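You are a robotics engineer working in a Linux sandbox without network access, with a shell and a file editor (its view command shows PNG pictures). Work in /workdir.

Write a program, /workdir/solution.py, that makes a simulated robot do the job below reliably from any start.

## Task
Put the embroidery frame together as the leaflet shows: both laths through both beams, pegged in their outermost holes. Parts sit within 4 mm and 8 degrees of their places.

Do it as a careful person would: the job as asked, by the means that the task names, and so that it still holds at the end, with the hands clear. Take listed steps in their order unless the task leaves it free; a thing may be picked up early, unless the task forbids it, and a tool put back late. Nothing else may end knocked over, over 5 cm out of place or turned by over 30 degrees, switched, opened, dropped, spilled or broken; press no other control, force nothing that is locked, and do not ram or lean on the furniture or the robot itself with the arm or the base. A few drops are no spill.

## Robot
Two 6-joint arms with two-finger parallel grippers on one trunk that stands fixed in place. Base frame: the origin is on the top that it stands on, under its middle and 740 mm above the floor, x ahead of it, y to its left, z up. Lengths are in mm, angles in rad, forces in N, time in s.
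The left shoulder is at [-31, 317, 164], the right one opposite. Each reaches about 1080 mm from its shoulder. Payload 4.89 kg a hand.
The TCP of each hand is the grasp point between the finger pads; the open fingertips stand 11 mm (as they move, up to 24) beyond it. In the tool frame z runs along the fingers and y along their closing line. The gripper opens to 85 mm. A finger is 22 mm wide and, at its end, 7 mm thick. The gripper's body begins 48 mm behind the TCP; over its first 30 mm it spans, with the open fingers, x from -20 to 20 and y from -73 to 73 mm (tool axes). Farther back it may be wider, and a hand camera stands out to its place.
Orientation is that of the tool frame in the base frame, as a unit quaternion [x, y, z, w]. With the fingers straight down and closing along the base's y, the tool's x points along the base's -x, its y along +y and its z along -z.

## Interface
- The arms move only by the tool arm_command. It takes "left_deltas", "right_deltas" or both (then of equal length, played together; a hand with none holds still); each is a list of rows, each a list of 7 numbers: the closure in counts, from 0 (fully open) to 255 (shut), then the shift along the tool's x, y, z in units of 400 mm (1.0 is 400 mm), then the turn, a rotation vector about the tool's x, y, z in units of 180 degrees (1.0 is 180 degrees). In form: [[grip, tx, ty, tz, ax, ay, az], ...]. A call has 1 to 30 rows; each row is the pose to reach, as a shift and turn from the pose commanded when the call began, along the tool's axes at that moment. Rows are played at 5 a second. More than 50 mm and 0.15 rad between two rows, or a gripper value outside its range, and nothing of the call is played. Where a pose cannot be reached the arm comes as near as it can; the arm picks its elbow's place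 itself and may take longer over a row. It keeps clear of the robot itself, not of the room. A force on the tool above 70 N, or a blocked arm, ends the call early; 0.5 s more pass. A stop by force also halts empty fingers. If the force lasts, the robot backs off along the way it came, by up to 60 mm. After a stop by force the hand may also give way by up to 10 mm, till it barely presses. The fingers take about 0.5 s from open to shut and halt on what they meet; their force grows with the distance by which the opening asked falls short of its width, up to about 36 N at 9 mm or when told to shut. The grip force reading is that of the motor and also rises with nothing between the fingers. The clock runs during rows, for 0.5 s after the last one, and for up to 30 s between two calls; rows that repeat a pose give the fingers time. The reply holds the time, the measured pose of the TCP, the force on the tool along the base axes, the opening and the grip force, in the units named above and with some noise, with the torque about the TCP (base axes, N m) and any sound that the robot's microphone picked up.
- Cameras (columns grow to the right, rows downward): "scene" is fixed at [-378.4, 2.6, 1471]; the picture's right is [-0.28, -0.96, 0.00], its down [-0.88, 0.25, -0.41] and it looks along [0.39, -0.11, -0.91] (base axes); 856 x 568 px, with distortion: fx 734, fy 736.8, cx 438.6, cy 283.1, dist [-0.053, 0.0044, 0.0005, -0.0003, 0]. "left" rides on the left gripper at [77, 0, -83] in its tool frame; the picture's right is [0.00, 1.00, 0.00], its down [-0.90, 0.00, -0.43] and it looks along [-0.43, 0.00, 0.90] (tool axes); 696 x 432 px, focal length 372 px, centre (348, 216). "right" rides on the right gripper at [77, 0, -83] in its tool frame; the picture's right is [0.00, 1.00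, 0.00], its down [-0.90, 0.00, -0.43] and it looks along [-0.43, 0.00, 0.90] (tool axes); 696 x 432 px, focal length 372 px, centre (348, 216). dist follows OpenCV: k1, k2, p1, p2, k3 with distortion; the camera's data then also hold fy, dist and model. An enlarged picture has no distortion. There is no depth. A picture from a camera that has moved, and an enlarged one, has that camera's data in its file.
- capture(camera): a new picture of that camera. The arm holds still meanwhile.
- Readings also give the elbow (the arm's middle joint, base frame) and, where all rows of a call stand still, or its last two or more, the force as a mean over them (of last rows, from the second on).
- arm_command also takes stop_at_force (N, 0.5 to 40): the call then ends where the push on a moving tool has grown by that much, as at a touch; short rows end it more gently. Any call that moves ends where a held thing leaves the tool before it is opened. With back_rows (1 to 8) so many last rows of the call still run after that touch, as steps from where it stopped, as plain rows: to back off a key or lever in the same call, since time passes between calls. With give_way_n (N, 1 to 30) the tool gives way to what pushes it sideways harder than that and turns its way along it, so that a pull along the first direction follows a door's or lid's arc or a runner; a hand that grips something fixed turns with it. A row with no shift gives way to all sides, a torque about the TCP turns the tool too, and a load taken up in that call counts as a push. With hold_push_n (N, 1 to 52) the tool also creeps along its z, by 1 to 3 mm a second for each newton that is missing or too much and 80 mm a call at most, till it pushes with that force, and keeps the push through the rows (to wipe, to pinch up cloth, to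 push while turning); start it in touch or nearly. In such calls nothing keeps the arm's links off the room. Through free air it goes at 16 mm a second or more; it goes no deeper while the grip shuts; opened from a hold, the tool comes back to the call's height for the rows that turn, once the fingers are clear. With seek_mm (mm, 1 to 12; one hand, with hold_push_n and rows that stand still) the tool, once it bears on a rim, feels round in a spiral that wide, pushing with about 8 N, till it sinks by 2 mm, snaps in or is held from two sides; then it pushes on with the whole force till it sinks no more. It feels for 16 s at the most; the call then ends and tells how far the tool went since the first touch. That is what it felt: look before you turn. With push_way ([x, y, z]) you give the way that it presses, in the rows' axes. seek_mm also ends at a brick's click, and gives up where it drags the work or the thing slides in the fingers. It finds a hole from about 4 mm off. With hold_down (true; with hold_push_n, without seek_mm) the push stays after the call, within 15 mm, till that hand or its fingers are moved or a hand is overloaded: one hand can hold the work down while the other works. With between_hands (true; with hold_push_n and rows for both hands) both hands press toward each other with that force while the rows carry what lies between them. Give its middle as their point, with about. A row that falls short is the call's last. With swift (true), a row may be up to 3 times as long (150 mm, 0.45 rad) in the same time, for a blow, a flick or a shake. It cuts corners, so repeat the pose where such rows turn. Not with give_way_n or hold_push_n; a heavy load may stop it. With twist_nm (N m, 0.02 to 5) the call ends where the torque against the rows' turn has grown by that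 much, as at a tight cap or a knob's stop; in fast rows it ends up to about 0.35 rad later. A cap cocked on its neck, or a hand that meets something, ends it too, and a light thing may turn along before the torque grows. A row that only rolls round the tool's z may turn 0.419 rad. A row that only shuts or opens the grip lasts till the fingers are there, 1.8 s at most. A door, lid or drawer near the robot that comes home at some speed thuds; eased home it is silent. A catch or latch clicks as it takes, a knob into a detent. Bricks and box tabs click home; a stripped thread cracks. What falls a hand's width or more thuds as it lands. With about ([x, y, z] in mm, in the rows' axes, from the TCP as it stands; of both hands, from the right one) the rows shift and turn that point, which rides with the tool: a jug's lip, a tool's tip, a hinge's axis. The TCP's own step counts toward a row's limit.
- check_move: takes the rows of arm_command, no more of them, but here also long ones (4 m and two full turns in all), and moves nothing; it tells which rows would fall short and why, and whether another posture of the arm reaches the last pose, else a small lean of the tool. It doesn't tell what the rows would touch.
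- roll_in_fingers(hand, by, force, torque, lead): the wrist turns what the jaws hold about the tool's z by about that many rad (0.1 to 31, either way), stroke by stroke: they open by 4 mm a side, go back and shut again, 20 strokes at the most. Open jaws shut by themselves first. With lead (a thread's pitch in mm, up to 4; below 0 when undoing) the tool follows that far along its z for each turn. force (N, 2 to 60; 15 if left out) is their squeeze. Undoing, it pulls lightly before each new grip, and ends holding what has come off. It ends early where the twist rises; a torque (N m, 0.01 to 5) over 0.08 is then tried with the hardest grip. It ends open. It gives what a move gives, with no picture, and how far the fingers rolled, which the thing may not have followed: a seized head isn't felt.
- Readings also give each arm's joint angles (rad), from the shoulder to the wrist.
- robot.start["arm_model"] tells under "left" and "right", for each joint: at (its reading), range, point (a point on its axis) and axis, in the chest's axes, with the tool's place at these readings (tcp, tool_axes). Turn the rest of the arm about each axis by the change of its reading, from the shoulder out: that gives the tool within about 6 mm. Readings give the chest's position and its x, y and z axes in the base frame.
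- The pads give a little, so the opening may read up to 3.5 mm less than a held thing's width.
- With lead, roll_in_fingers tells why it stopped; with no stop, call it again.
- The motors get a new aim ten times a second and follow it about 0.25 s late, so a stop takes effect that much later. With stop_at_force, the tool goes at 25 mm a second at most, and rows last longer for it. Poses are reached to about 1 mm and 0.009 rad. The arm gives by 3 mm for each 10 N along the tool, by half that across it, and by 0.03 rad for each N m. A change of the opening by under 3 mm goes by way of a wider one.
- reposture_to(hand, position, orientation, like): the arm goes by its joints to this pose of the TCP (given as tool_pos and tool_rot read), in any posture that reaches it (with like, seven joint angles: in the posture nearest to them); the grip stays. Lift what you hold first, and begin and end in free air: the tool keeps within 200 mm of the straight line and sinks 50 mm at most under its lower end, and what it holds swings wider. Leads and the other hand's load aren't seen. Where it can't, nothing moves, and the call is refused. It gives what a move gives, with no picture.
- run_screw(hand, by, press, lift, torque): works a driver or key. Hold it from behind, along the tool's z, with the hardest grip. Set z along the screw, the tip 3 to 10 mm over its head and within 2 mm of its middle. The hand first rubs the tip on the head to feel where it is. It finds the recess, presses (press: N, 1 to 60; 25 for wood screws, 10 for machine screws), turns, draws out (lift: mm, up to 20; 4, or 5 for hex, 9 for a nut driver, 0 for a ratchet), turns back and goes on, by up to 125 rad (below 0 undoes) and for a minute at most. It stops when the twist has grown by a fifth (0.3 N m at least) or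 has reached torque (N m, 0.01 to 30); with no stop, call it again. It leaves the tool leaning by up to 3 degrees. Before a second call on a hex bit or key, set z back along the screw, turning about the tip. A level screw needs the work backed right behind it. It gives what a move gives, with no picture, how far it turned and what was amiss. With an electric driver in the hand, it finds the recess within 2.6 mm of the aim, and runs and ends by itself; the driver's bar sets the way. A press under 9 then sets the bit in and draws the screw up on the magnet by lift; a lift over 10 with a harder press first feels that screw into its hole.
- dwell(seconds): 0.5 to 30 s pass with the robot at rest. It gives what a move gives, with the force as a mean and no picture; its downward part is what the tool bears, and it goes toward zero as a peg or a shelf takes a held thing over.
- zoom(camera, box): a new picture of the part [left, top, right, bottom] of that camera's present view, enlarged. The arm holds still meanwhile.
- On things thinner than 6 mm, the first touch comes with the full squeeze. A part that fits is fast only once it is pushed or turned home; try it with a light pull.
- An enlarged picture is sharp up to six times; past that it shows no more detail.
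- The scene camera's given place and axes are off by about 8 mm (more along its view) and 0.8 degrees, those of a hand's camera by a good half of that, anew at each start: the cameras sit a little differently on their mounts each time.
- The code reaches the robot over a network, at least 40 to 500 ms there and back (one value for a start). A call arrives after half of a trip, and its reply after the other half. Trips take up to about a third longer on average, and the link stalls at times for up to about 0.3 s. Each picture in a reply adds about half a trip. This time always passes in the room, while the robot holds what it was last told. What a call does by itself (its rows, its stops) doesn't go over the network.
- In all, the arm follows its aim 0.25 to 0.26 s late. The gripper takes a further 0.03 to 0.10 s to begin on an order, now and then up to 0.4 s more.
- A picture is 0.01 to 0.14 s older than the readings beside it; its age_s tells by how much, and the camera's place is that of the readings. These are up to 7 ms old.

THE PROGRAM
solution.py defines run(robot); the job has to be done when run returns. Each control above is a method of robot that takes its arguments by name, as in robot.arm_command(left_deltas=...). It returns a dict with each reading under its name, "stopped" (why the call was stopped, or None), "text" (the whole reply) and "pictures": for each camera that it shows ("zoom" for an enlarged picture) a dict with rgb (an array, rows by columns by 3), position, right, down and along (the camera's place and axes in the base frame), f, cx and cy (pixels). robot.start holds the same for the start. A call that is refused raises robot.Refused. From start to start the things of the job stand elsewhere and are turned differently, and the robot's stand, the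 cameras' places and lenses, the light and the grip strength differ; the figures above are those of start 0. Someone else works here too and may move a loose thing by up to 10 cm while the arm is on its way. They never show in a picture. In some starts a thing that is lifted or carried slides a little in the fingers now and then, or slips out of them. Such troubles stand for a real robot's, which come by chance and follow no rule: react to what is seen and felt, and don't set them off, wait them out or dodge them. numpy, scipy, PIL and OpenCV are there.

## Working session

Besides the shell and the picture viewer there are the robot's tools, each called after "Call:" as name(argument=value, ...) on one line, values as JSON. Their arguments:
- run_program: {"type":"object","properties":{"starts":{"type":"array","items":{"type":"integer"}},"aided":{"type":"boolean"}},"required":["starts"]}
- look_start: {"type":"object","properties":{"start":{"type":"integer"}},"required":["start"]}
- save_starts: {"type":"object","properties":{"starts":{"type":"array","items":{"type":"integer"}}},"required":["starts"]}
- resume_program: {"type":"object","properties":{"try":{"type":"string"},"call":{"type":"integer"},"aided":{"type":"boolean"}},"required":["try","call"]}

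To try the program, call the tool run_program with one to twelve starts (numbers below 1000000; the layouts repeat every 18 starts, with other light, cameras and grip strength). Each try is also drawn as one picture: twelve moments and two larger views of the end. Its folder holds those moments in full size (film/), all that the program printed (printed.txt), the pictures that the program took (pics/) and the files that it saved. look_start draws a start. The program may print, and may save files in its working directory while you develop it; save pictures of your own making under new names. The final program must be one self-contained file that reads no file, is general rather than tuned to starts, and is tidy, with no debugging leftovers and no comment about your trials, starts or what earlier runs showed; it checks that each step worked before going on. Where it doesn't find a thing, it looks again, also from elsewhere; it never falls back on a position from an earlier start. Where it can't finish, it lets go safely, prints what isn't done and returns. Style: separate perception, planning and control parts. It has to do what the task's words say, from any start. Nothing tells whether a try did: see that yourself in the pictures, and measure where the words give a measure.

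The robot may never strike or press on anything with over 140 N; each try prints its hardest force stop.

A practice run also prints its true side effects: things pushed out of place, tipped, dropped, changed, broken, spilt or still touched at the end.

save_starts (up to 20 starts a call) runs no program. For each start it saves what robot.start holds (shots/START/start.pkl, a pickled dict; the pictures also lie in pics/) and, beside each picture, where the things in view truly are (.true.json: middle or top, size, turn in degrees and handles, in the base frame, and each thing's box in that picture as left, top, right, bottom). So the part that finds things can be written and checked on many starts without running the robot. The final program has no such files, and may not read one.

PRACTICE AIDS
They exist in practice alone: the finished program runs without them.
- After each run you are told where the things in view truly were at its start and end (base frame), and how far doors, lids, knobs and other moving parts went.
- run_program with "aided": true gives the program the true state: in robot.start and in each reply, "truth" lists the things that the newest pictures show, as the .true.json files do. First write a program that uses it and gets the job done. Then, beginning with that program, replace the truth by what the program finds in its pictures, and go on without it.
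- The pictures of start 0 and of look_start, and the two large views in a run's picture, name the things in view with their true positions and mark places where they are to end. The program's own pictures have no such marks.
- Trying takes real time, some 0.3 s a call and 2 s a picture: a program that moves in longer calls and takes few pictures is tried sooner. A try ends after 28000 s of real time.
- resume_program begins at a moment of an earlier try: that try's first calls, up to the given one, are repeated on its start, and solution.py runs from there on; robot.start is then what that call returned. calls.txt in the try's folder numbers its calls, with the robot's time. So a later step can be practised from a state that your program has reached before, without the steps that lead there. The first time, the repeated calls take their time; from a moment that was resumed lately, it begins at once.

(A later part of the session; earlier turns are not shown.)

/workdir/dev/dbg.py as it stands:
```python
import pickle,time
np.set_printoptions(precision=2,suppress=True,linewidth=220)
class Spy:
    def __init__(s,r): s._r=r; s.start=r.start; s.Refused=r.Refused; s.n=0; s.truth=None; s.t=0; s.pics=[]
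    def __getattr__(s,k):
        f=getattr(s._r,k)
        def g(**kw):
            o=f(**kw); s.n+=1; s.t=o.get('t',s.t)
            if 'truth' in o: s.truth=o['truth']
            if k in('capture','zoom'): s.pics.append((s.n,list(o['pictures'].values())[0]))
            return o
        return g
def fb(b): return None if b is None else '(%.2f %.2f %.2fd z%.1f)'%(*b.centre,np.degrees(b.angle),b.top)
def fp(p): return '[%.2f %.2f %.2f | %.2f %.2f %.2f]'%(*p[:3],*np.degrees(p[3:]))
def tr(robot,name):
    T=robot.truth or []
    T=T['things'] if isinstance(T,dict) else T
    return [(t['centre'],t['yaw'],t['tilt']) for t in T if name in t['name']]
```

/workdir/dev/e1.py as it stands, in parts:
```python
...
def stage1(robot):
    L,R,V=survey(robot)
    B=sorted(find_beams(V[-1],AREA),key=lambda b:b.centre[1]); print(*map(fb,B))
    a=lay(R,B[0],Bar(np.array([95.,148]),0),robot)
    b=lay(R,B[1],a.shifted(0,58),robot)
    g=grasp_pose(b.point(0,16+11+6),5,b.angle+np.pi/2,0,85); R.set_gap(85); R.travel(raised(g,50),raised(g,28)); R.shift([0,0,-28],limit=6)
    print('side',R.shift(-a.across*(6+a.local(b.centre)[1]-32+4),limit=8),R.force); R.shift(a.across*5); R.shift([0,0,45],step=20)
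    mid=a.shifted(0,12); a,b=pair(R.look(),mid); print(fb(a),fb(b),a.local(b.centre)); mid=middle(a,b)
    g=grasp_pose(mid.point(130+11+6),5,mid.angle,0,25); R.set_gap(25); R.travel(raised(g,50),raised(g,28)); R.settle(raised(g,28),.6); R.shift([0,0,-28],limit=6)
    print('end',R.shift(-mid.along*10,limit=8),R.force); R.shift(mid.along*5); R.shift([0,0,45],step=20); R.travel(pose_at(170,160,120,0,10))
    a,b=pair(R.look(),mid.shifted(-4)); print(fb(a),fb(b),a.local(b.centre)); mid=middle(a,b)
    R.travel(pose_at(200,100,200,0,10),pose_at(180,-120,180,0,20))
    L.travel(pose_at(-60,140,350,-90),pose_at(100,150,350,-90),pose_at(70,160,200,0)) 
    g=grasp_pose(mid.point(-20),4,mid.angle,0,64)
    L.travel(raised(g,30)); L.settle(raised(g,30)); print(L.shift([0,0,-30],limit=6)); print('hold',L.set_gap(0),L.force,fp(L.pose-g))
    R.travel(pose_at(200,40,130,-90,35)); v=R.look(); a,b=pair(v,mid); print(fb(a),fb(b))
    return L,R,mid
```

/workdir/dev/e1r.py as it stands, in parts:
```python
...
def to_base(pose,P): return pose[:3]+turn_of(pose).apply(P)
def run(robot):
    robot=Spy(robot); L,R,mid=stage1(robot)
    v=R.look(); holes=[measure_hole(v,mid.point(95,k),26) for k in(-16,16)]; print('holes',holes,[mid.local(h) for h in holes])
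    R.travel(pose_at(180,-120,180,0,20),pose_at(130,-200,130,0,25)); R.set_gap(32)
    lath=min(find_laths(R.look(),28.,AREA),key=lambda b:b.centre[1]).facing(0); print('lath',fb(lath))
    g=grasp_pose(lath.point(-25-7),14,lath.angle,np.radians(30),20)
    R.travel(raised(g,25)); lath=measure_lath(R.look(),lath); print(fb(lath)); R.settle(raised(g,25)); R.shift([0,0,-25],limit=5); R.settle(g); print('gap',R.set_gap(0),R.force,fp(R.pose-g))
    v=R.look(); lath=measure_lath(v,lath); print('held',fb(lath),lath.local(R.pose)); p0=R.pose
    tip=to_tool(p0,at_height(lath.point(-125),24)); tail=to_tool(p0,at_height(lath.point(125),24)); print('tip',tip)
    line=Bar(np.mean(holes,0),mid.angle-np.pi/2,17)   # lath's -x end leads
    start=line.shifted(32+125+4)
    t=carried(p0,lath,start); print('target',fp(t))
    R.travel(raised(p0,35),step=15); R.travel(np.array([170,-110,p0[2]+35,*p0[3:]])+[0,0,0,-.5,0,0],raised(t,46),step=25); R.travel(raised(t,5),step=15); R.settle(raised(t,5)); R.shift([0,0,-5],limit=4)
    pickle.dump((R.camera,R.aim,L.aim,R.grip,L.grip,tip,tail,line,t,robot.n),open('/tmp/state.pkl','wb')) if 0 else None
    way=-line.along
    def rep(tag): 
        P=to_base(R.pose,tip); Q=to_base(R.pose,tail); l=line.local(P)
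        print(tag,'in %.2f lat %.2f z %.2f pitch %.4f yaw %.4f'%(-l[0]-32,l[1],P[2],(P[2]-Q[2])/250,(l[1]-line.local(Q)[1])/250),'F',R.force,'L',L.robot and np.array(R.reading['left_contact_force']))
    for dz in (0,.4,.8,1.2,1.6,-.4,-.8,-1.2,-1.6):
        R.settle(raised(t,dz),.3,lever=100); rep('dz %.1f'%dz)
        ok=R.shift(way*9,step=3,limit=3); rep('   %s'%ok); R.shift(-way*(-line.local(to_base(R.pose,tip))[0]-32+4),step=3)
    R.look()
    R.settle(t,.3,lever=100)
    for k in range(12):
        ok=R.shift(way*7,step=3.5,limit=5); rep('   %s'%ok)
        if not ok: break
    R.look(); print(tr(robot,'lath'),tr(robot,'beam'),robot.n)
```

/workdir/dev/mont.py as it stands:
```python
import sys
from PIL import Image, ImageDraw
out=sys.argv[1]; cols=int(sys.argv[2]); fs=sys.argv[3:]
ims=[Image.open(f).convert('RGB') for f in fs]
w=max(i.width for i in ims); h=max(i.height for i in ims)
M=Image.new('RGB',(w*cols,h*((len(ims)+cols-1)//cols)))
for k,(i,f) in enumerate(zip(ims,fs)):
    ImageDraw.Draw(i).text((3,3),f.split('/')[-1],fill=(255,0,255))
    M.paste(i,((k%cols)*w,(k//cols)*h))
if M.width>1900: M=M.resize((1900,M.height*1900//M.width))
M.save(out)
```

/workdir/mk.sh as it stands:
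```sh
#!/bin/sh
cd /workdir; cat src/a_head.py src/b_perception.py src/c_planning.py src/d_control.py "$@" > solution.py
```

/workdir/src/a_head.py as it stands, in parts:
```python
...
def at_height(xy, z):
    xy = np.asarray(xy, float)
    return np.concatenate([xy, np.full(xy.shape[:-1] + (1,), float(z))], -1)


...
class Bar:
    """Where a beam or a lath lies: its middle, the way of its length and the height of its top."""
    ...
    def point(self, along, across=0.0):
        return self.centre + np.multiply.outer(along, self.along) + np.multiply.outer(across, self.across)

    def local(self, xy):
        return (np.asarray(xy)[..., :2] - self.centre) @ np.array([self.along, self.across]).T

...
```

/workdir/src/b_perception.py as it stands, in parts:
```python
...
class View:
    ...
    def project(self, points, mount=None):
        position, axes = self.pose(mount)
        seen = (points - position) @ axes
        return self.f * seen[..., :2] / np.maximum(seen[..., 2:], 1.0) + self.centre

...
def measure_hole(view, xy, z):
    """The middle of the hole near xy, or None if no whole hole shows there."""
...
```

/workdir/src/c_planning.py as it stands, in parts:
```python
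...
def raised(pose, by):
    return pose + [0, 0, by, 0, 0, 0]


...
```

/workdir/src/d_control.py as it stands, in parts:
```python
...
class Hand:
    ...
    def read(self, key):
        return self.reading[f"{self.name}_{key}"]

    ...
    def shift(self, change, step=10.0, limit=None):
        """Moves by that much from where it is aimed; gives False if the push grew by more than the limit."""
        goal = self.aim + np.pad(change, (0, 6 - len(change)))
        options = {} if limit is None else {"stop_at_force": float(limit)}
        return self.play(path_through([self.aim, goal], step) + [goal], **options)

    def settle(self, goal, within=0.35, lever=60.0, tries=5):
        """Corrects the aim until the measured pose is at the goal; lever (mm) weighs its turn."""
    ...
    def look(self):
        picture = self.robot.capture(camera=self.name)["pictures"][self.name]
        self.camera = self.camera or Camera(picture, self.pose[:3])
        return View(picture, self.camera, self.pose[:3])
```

Call:
run_program(starts=[4], aided=true)

```text
start 4: the program ran to its end; ended at 75 s after 169 calls; force stops 0; side effects: none; picture: runs/019_start4/film.png
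truly, at the start (base frame, mm): frame beam middle [101.0, 155.0, 13.0], turned -89.0 degrees; frame lath middle [106.0, -161.0, 24.0], turned -90.0 degrees; frame lath middle [106.0, -213.0, 24.0], turned -90.0 degrees; brass peg middle [30.0, -271.0, 32.0], turned 90.0 degrees; brass peg middle [80.0, -271.0, 32.0], turned 90.0 degrees; brass peg middle [130.0, -271.0, 32.0], turned 90.0 degrees; brass peg middle [180.0, -271.0, 32.0], turned 90.0 degrees; frame leaflet middle [443.0, 65.0, 133.0], turned -72.0 degrees; yellow t-shirt middle [322.0, -444.0, 9.0], its own corners (two of the hem, then the upper outer ends) [[388.0, -323.0, 2.0], [381.0, -324.0, 16.0], [459.0, -425.0, 9.0], [468.0, -435.0, 10.0]], the middle of its top edge [226.0, -347.0, 23.0], 32% lying open
truly, at the end (base frame, mm): frame lath middle [106.0, -161.0, 24.0], turned -90.0 degrees; frame lath middle [106.0, -213.0, 24.0], turned -90.0 degrees; brass peg middle [30.0, -271.0, 32.0], turned 90.0 degrees; brass peg middle [80.0, -271.0, 32.0], turned 90.0 degrees; brass peg middle [130.0, -271.0, 32.0], turned 90.0 degrees; brass peg middle [180.0, -271.0, 32.0], turned 90.0 degrees; lath board middle [106.0, -216.0, 17.0], turned -90.0 degrees; frame leaflet middle [443.0, 65.0, 133.0], turned -72.0 degrees; yellow t-shirt middle [322.0, -444.0, 9.0], its own corners (two of the hem, then the upper outer ends) [[388.0, -323.0, 2.0], [381.0, -324.0, 16.0], [459.0, -425.0, 9.0], [468.0, -435.0, 10.0]], the middle of its top edge [226.0, -347.0, 23.0], 32% lying open
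right hand would fall short: row 1 (row 1: the arm would meet the robot's body; short by 6.0 mm and 0.0 rad; no clear posture reaches the last pose from here; it does with the tool turned by [-0.227, 0.0, 0.122] rad about the base axes)
yaw 0 lean 0 y -165 40:Y 70:Y 90:Y 110:Y 130:Y 150:Y 170:Y 190:Y 
yaw 0 lean 0 y -218 40:- 70:- 90:- 110:- 130:- 150:- 170:- 190:Y 
yaw 0 lean 15 y -165 40:Y 70:Y 90:Y 110:Y 130:Y 150:Y 170:Y 190:Y 
yaw 0 lean 15 y -218 40:- 70:- 90:- 110:- 130:Y 150:Y 170:Y 190:Y 
yaw 0 lean 30 y -165 40:Y 70:Y 90:Y 110:Y 130:Y 150:Y 170:Y 190:Y 
yaw 0 lean 30 y -218 40:- 70:- 90:Y 110:Y 130:Y 150:Y 170:Y 190:Y 
yaw 0 lean 40 y -165 40:Y 70:Y 90:Y 110:Y 130:Y 150:Y 170:Y 190:Y 
yaw 0 lean 40 y -218 40:- 70:Y 90:Y 110:Y 130:Y 150:Y 170:Y 190:Y 
yaw 180 lean -15 y -165 40:Y 70:Y 90:Y 110:Y 130:Y 150:Y 170:Y 190:Y 
yaw 180 lean -15 y -218 40:- 70:- 90:Y 110:Y 130:Y 150:Y 170:Y 190:Y 
yaw 180 lean -30 y -165 40:Y 70:Y 90:Y 110:Y 130:Y 150:Y 170:Y 190:Y 
yaw 180 lean -30 y -218 40:- 70:Y 90:Y 110:Y 130:Y 150:Y 170:Y 190:Y 
peg yaw 90 lean 25 28:Y 56:Y 80:Y 106:Y 130:Y 156:Y 180:Y 210:Y 
peg yaw 90 lean 35 28:Y 56:Y 80:Y 106:Y 130:Y 156:Y 180:Y 210:Y 
peg yaw 90 lean 45 28:Y 56:Y 80:Y 106:Y 130:Y 156:Y 180:Y 210:Y 
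peg yaw 0 lean 35 28:- 56:- 80:- 106:- 130:- 156:Y 180:Y 210:Y 
peg yaw 0 lean 45 28:- 56:- 80:- 106:- 130:Y 156:Y 180:Y 210:Y 
peg yaw 45 lean 35 28:- 56:- 80:Y 106:Y 130:Y 156:Y 180:Y 210:Y 
peg yaw 45 lean 45 28:Y 56:Y 80:Y 106:Y 130:Y 156:Y 180:Y 210:Y
```

```bash
cd /workdir; sed -i 's/lath.point(-25-7),14/lath.point(0),14/' dev/e1r.py; sed -i 's/Bar(np.array(\[95.,148\]),0)/Bar(np.array([100.,157]),0)/' dev/e1.py; ./mk.sh dev/dbg.py dev/e1.py dev/e1r.py
```

```text
(no output)
```

Call:
run_program(starts=[4], aided=true)

```text
start 4: the program ran to its end; ended at 310 s after 190 calls; force stops 0; side effects: frame beam a is still touched; frame beam b is still touched; frame lath is still touched; picture: runs/020_start4/film.png
truly, at the start (base frame, mm): frame beam middle [101.0, 155.0, 13.0], turned -89.0 degrees; frame lath middle [106.0, -161.0, 24.0], turned -90.0 degrees; frame lath middle [106.0, -213.0, 24.0], turned -90.0 degrees; brass peg middle [30.0, -271.0, 32.0], turned 90.0 degrees; brass peg middle [80.0, -271.0, 32.0], turned 90.0 degrees; brass peg middle [130.0, -271.0, 32.0], turned 90.0 degrees; brass peg middle [180.0, -271.0, 32.0], turned 90.0 degrees; frame leaflet middle [443.0, 65.0, 133.0], turned -72.0 degrees; yellow t-shirt middle [322.0, -444.0, 9.0], its own corners (two of the hem, then the upper outer ends) [[388.0, -323.0, 2.0], [381.0, -324.0, 16.0], [459.0, -425.0, 9.0], [468.0, -435.0, 10.0]], the middle of its top edge [226.0, -347.0, 23.0], 32% lying open
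truly, at the end (base frame, mm): frame beam middle [97.0, 150.0, 13.0], turned -90.0 degrees; frame beam middle [97.0, 182.0, 13.0], turned -90.0 degrees; frame lath middle [106.0, -161.0, 24.0], turned -90.0 degrees; frame lath middle [192.0, 89.0, 14.0], turned 180.0 degrees; brass peg middle [30.0, -271.0, 32.0], turned 90.0 degrees; brass peg middle [80.0, -271.0, 32.0], turned 90.0 degrees; brass peg middle [130.0, -271.0, 32.0], turned 90.0 degrees; brass peg middle [180.0, -271.0, 32.0], turned 90.0 degrees; frame leaflet middle [443.0, 65.0, 133.0], turned -72.0 degrees; lath board middle [106.0, -216.0, 17.0], turned -90.0 degrees; pink scarf middle [345.0, 508.0, 18.0], its own corners [[384.0, 483.0, 1.0], [445.0, 590.0, 1.0], [250.0, 601.0, 1.0], [215.0, 441.0, 1.0]], 37% lying open
67.09 lat 0.04 z 14.78 pitch -0.0031 yaw -0.0016 F [0.3 0.1 0.1] L [ 0.9  0.7 -1.7]
   True in -57.81 lat -1.09 z 14.09 pitch -0.0044 yaw -0.0012 F [0.6 0.4 0.1] L [ 0.5  0.7 -3.3]
dz 1.6 in -68.24 lat 0.76 z 13.95 pitch -0.0003 yaw 0.0039 F [0.  0.1 0.1] L [-0.2 -0.6 -3.8]
   True in -59.64 lat 0.76 z 12.65 pitch -0.0003 yaw 0.0039 F [ 0.  -0.2  0.5] L [-2.   0.3  0.1]
dz -0.4 in -68.79 lat -0.95 z 13.38 pitch 0.0028 yaw -0.0029 F [ 0.1  0.5 -0.4] L [ 0.7 -0.1 -2.3]
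   True in -60.29 lat 0.15 z 13.58 pitch 0.0028 yaw -0.0029 F [-1.  -0.1  0.2] L [-0.2 -0.5 -3.4]
dz -0.8 in -68.22 lat 0.58 z 14.00 pitch 0.0072 yaw 0.0050 F [-0.2  0.   0. ] L [-0.1  0.3 -3.6]
   True in -59.32 lat 1.41 z 12.75 pitch 0.0069 yaw 0.0071 F [ 0.2 -0.1 -0.4] L [-0.8 -0.5 -2.4]
dz -1.2 in -67.92 lat 0.75 z 11.84 pitch 0.0069 yaw 0.0043 F [0.5 0.5 0.1] L [-1.1  1.3  0.5]
   True in -58.62 lat 1.05 z 11.94 pitch 0.0069 yaw 0.0043 F [-0.4  0.5 -0.3] L [-0.1  0.8 -1.6]
dz -1.6 in -67.49 lat 0.36 z 12.08 pitch 0.0028 yaw 0.0005 F [ 1.1 -0.4  0. ] L [ 0.7  1.4 -2.2]
   True in -59.19 lat -0.54 z 11.78 pitch 0.0028 yaw 0.0005 F [ 0.6 -0.7  0.1] L [ 0.4  0.4 -3.2]
   True in -60.56 lat 0.95 z 12.67 pitch -0.0017 yaw 0.0010 F [-0.3  0.6 -0.7] L [ 0.7  0.2 -1.4]
   True in -53.46 lat 0.35 z 12.87 pitch -0.0017 yaw 0.0010 F [-0.5  0.1  0.5] L [-0.2 -0.2 -2.5]
   True in -46.29 lat 0.51 z 12.78 pitch -0.0031 yaw -0.0021 F [-1.5  0.6 -0.5] L [ 0.7 -0.3 -1.5]
   True in -38.87 lat -0.23 z 13.06 pitch -0.0075 yaw -0.0003 F [ 0.4 -0.2 -1.3] L [-0.8  0.8 -1.4]
   True in -32.39 lat -0.78 z 12.68 pitch -0.0031 yaw 0.0014 F [ 1.1  0.2 -1.1] L [ 0.  -0.7 -2. ]
   True in -25.69 lat 0.28 z 12.98 pitch -0.0031 yaw 0.0007 F [ 0.4 -0.7 -0.7] L [ 0.1  0.4 -2.3]
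   True in -18.49 lat -0.32 z 12.88 pitch -0.0031 yaw 0.0007 F [-0.5 -0.1 -0.5] L [ 0.1  0.2 -3.1]
   True in -11.36 lat -0.35 z 13.27 pitch -0.0017 yaw 0.0010 F [ 1.  -0.5 -0.3] L [-0.4 -0.1 -2.9]
   True in -4.76 lat 0.38 z 12.56 pitch -0.0017 yaw -0.0017 F [ 0.6  0.2 -0.4] L [ 0.1  0.2 -0.9]
   True in 1.54 lat 0.55 z 12.97 pitch -0.0017 yaw 0.0010 F [0.6 1.  0.3] L [-0.5  0.1 -3.1]
   True in 9.76 lat 0.92 z 13.60 pitch -0.0058 yaw 0.0014 F [-0.5 -0.4 -1. ] L [-0.3  0.5 -2. ]
   True in 16.11 lat 0.49 z 13.13 pitch -0.0034 yaw -0.0007 F [-0.5 -0.1 -0.3] L [-1.4  0.8 -1.3]
[([106.0, -161.0, 24.0], -90.0, 0), ([192.0, 89.0, 14.0], 180.0, 0), ([106.0, -216.0, 17.0], -90.0, 0)] [([97.0, 150.0, 13.0], -90.0, 0), ([97.0, 182.0, 13.0], -90.0, 0)] 190
```

```bash
cd /workdir; sed -n '13,36p' runs/020_start4/printed.txt | cut -c1-150; python3 dev/mont.py dev/m1.png 2 $(ls runs/020_start4/pics/*right.png | tail -4)
```

```text
gap 32.1 [-1.  -0.5  0.4] [0.10 2.75 1.64 | -0.06 0.11 0.00]
left (98.55 215.06 -0.09d z26.0) [([100.0, 154.0, 13.0], -90.0, 0), ([98.0, 215.0, 13.0], -90.0, 0)]
side True [-0.3  0.4  0.5]
(99.82 150.66 -0.04d z26.0) (97.79 182.69 -0.05d z26.0) [-2.06 32.02]
end True [ 0.4  0.3 -0.4]
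(97.09 150.32 0.00d z26.0) (97.07 182.45 -0.01d z26.0) [-0.02 32.12]
True
hold 64.1 [-1.2  3.8  4.7] [-0.48 -0.19 0.53 | -0.22 -0.11 -0.11]
(96.66 150.27 -0.12d z26.0) (96.69 182.17 -0.06d z26.0)
holes [array([191.57, 149.84]), array([191.59, 181.73])] [array([ 94.49, -16.53]), array([94.51, 15.35])]
lath (105.61 -213.32 -0.20d z28.0)
(105.75 -213.15 -0.20d z28.0)
gap 20.1 [0.1 0.3 0.2] [0.44 -0.44 0.62 | 0.36 0.02 -0.16]
held (105.65 -213.88 0.17d z28.0) [12.45  0.04]
tip [110.51  -0.29  83.48]
target [191.61 -7.67 30.00 | -90.01 30.02 -0.16]
dz 0.0 in -67.17 lat 0.35 z 13.67 pitch 0.0041 yaw 0.0029 F [ 0.8  0.6 -0.2] L [-0.6 -0.1 -2.9]
   True in -57.97 lat -0.75 z 13.17 pitch 0.0041 yaw 0.0029 F [ 0.2 -0.6  0.4] L [-0.3 -0.1 -3.3]
dz 0.4 in -68.42 lat -0.00 z 12.54 pitch 0.0010 yaw -0.0047 F [ 0.6 -0.3 -1.3] L [ 1.2 -1.  -3.8]
   True in -59.32 lat -1.40 z 13.24 pitch 0.0010 yaw -0.0047 F [ 0.  -0.1  1.1] L [ 0.5  1.3 -1.8]
dz 0.8 in -68.02 lat -0.90 z 14.04 pitch 0.0010 yaw -0.0047 F [0.6 0.1 0.7] L [-1.6  1.8 -0.9]
   True in -59.22 lat -0.80 z 13.74 pitch 0.0010 yaw -0.0047 F [0.4 0.3 0.3] L [ 1.6 -0.7 -3. ]
dz 1.2 in -67.09 lat 0.04 z 14.78 pitch -0.0031 yaw -0.0016 F [0.3 0.1 0.1] L [ 0.9  0.7 -1.7]
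   True in -57.81 lat -1.09 z 14.09 pitch -0.0044 yaw -0.0012 F [0.6 0.4 0.1] L [ 0.5  0.7 -3.3]
```

View /workdir/dev/m1.png

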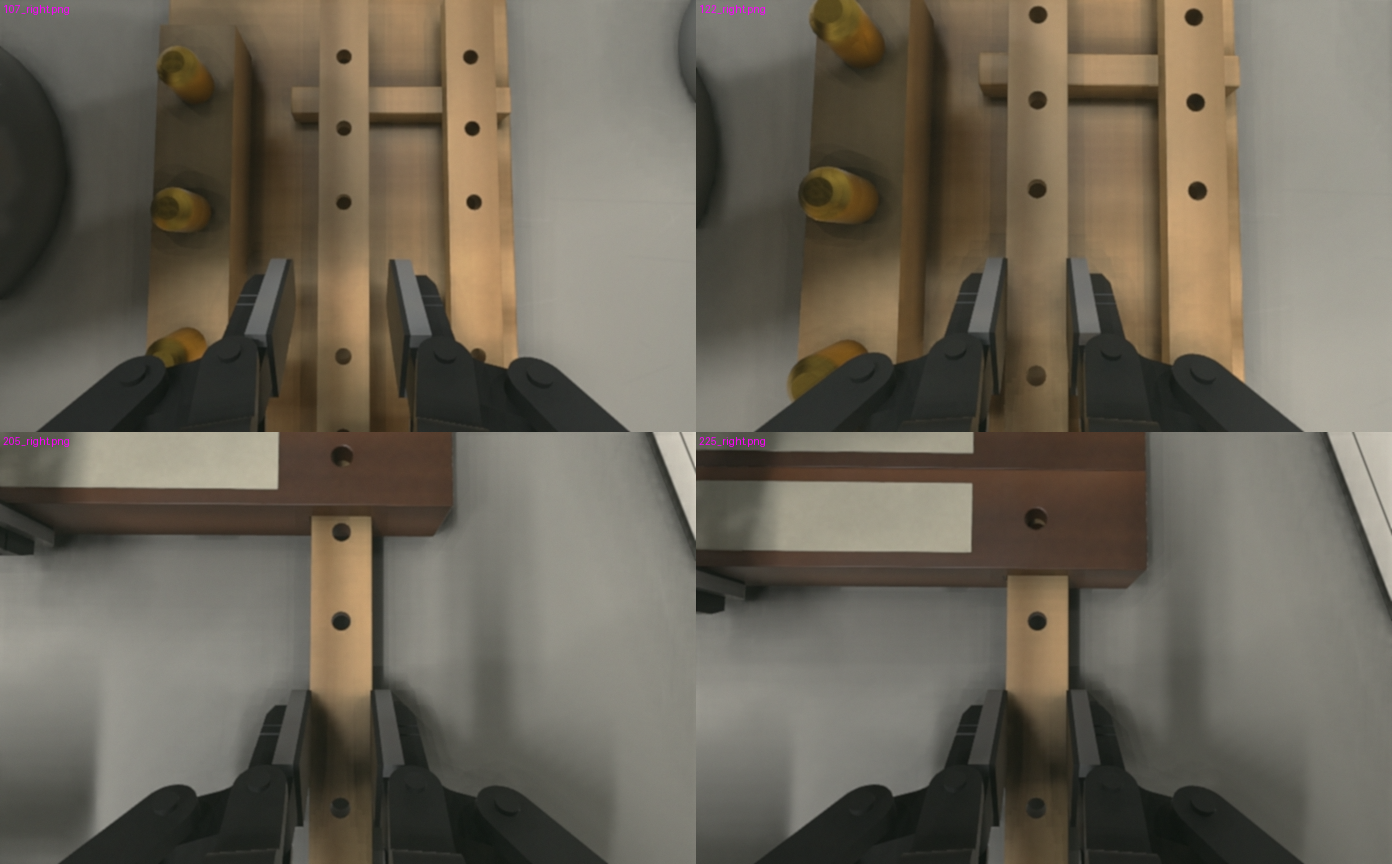

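```bash
cd /workdir; python3 - <<'E'
s=open('dev/e1r.py').read()
s=s[:s.index("    def rep(tag)")]+'''    def depth(): return 32-line.local(to_base(R.pose,tip))[0]
    def rep(tag): 
        P=to_base(R.pose,tip); Q=to_base(R.pose,tail); l=line.local(P)
        print(tag,'in %.1f lat %.2f z %.2f pitch %.4f'%(depth(),l[1],P[2],(P[2]-Q[2])/250),'F',R.force,'L',np.array(R.reading['left_contact_force']))
    def held():
        v=R.look(); l=Bar(to_base(R.pose,(tip+tail)/2)[:2],line.angle,to_base(R.pose,(tip+tail)/2)[2]+4)
        print('      px',[None if h is None else v.project(at_height(h,l.top)) for h in [measure_hole(v,l.point(s),l.top) for s in(-90.,-60.,-30.,30.)]])
    held()
    for dz,dx in ((1.5,0),(2,0),(2.5,0),(3,0),(3.5,0),(-1.5,0),(-2,0),(-2.5,0),(-3,0),(0,2),(0,3.5),(0,5)):
        R.settle(raised(t,dz)+[dx,0,0,0,0,0],.4,lever=100,tries=3); rep('dz %.1f'%dz)
        ok=R.shift(way*16,step=3,limit=4); rep('   %s'%ok); R.shift(-way*(depth()+4),step=5)
        if not ok: held()
    R.look(); print(tr(robot,'lath'),tr(robot,'beam'),robot.n)
'''
open('dev/e1r.py','w').write(s)
E
./mk.sh dev/dbg.py dev/e1.py dev/e1r.py
```

```text
(no output)
```

Call:
run_program(starts=[9], aided=true)

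```text
start 9: the program ran to its end; ended at 212 s after 157 calls; force stops 0; side effects: frame beam a is still touched; frame beam b is still touched; frame lath is still touched; picture: runs/021_start9/film.png
truly, at the start (base frame, mm): frame beam middle [99.0, 138.0, 13.0], turned -95.0 degrees; frame beam middle [92.0, 261.0, 13.0], turned -63.0 degrees; frame lath middle [108.0, -161.0, 24.0], turned -92.0 degrees; frame lath middle [106.0, -213.0, 24.0], turned -92.0 degrees; brass peg middle [29.0, -268.0, 32.0], turned 88.0 degrees; brass peg middle [79.0, -270.0, 32.0], turned 88.0 degrees; brass peg middle [129.0, -271.0, 32.0], turned 88.0 degrees; brass peg middle [179.0, -273.0, 32.0], turned 88.0 degrees; frame leaflet middle [408.0, 32.0, 133.0], turned -90.0 degrees; yellow t-shirt middle [322.0, -444.0, 9.0], its own corners (two of the hem, then the upper outer ends) [[388.0, -323.0, 2.0], [381.0, -324.0, 16.0], [459.0, -425.0, 9.0], [468.0, -435.0, 10.0]], the middle of its top edge [226.0, -347.0, 23.0], 32% lying open
truly, at the end (base frame, mm): frame beam middle [97.0, 154.0, 13.0], turned -89.0 degrees; frame beam middle [96.0, 186.0, 13.0], turned -89.0 degrees; frame lath middle [108.0, -161.0, 24.0], turned -92.0 degrees; frame lath middle [196.0, 6.0, 13.0], turned 180.0 degrees; brass peg middle [29.0, -268.0, 32.0], turned 88.0 degrees; brass peg middle [79.0, -270.0, 32.0], turned 88.0 degrees; brass peg middle [129.0, -271.0, 32.0], turned 88.0 degrees; frame leaflet middle [408.0, 32.0, 133.0], turned -90.0 degrees; lath board middle [106.0, -216.0, 17.0], turned -92.0 degrees; pink scarf middle [345.0, 508.0, 18.0], its own corners [[384.0, 483.0, 1.0], [445.0, 590.0, 1.0], [250.0, 601.0, 1.0], [215.0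, 441.0, 1.0]], 37% lying open; yellow t-shirt middle [322.0, -444.0, 9.0], its own corners (two of the hem, then the upper outer ends) [[388.0, -323.0, 2.0], [381.0, -324.0, 16.0], [459.0, -425.0, 9.0], [468.0, -435.0, 10.0]], the middle of its top edge [226.0, -347.0, 23.0], 32% lying open
3.6 lat -1.29 z 15.29 pitch -0.0022 F [0.5 0.5 0.9] L [-1.4  1.1 -0.6]
   True in 11.8 lat -1.03 z 15.03 pitch -0.0064 F [-0.8 -0.7 -3.1] L [ 0.   0.  -0.8]
dz 3.0 in -4.3 lat 0.27 z 15.91 pitch -0.0036 F [0.  0.2 0.1] L [-0.1 -0.2 -2.9]
   True in 12.4 lat 0.36 z 15.00 pitch -0.0080 F [-0.7 -0.3 -2.5] L [ 0.2 -0.6 -2.4]
dz 3.5 in -4.1 lat 0.73 z 16.43 pitch -0.0005 F [ 1.   0.4 -0.8] L [-0.3  0.7 -2. ]
   True in 12.7 lat 0.40 z 14.91 pitch -0.0036 F [ 0.1  0.4 -0.6] L [-0.9  0.7 -1.1]
dz -1.5 in -4.2 lat 0.89 z 11.24 pitch -0.0005 F [ 0.2 -0.6  0.1] L [ 0.3  1.  -1.2]
   False in 1.4 lat -0.00 z 11.13 pitch -0.0005 F [ 0.5 -0.3 -0.2] L [0.3 0.8 0.8]
      px [array([344.41,  41.12]), array([343.77, 126.05]), array([343.1 , 214.26]), array([341.64, 402.05])]
dz -2.0 in -3.7 lat 0.15 z 10.75 pitch -0.0018 F [-0.4 -0.2  0.2] L [-2.1  0.6  3.7]
   False in 2.0 lat 0.14 z 11.03 pitch -0.0005 F [ 0.9 -1.1  0.4] L [-2.7  4.   5.7]
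      px [array([344.43,  41.09]), array([343.77, 126.04]), array([343.11, 214.28]), array([341.66, 402.03])]
dz -2.5 in -3.7 lat 0.87 z 11.93 pitch 0.0053 F [3.  1.4 6. ] L [-0.8  2.3  5.1]
   False in -3.5 lat 0.83 z 11.46 pitch 0.0026 F [ 0.4 -0.4  4.3] L [ 0.7  0.3 -1.8]
      px [array([344.43,  41.1 ]), array([343.8 , 126.05]), array([343.14, 214.26]), array([341.71, 402.03])]
dz -3.0 in -4.1 lat 0.53 z 11.26 pitch 0.0026 F [ 2.6  0.9 15.1] L [-0.7 -0.9 -1.8]
   False in -4.2 lat 0.54 z 10.75 pitch -0.0018 F [ 1.  -0.5  0.8] L [ 0.2 -0.3 -2.7]
      px [array([344.44,  41.08]), array([343.79, 126.04]), array([343.15, 214.27]), array([341.59, 402.  ])]
dz 0.0 in -4.1 lat 1.95 z 12.75 pitch -0.0018 F [-0.1  0.6 -0.2] L [-0.4  0.1 -1.9]
   False in 3.0 lat 1.18 z 12.05 pitch -0.0018 F [-0.1 -0.7 -0.6] L [ 0.1 -0.3 -2.4]
      px [array([344.45,  40.88]), array([343.83, 125.95]), array([343.12, 214.29]), array([341.58, 401.99])]
dz 0.0 in -4.1 lat 4.04 z 14.44 pitch 0.0039 F [ 0.2 -0.2 -0.3] L [ 0.  -0.1 -2.9]
   True in 11.4 lat 1.66 z 13.30 pitch 0.0022 F [-2.7 -2.5  0.2] L [0.1 5.7 6.9]
dz 0.0 in -3.8 lat 3.91 z 13.52 pitch 0.0067 F [-0.4 -0.1 -0.2] L [ 0.2  0.9 -0.9]
   False in 6.0 lat 3.44 z 14.02 pitch 0.0067 F [ 0.9 -0.1  0.9] L [ 0.4  0.2 -3. ]
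      px [array([344.39,  40.33]), array([343.78, 125.79]), array([343.08, 214.42]), array([341.61, 401.96])]
[([108.0, -161.0, 24.0], -92.0, 0), ([196.0, 6.0, 13.0], 180.0, 0), ([106.0, -216.0, 17.0], -92.0, 0)] [([97.0, 154.0, 13.0], -89.0, 0), ([96.0, 186.0, 13.0], -89.0, 0)] 157
```

```bash
cd /workdir; sed -n '12,30p' runs/021_start9/printed.txt | cut -c1-150
```

```text
(101.12 151.93 0.14d z26.0) (101.55 183.84 0.14d z26.0) [ 0.51 31.91]
end True [0.6 0.1 0.6]
(97.61 151.36 0.20d z26.0) (97.42 183.52 0.15d z26.0) [-0.08 32.16]
True
hold 63.9 [0.5 2.  2.4] [-0.52 -0.48 1.03 | -0.06 0.23 -0.00]
(97.06 150.49 0.19d z26.0) (96.89 182.26 0.33d z26.0)
holes [array([191.89, 150.83]), array([191.76, 182.74])] [array([ 94.33, -16.9 ]), array([94.29, 15.01])]
lath (106.14 -212.61 -2.04d z28.0)
(106.25 -212.66 -2.03d z28.0)
gap 20.2 [ 0.2 -0.8 -0.1] [-0.09 -0.66 -0.88 | 0.30 0.03 -0.60]
held (105.86 -213.28 -1.71d z28.0) [12.24 -0.05]
tip [111.07  -0.87  82.09]
target [192.31 -6.46 28.50 | -89.85 30.03 -0.60]
      px [array([343.73,  39.57]), array([343.27, 125.52]), array([342.89, 214.31]), array([342.06, 401.86])]
dz 1.5 in -3.9 lat -0.40 z 14.86 pitch 0.0026 F [ 0.4  0.  -0.9] L [-1.   0.2 -2. ]
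   True in 12.8 lat -0.20 z 13.75 pitch -0.0018 F [ 0.2 -0.7 -1.5] L [0.9 1.5 0.5]
dz 2.0 in -4.1 lat -0.87 z 15.37 pitch 0.0013 F [1.  0.1 0. ] L [ 0.2 -0.7 -3.1]
   True in 11.4 lat -0.98 z 14.16 pitch -0.0032 F [ 0.   0.1 -1. ] L [-0.4 -1.3 -1.4]
dz 2.5 in -3.6 lat -1.29 z 15.29 pitch -0.0022 F [0.5 0.5 0.9] L [-1.4  1.1 -0.6]
```

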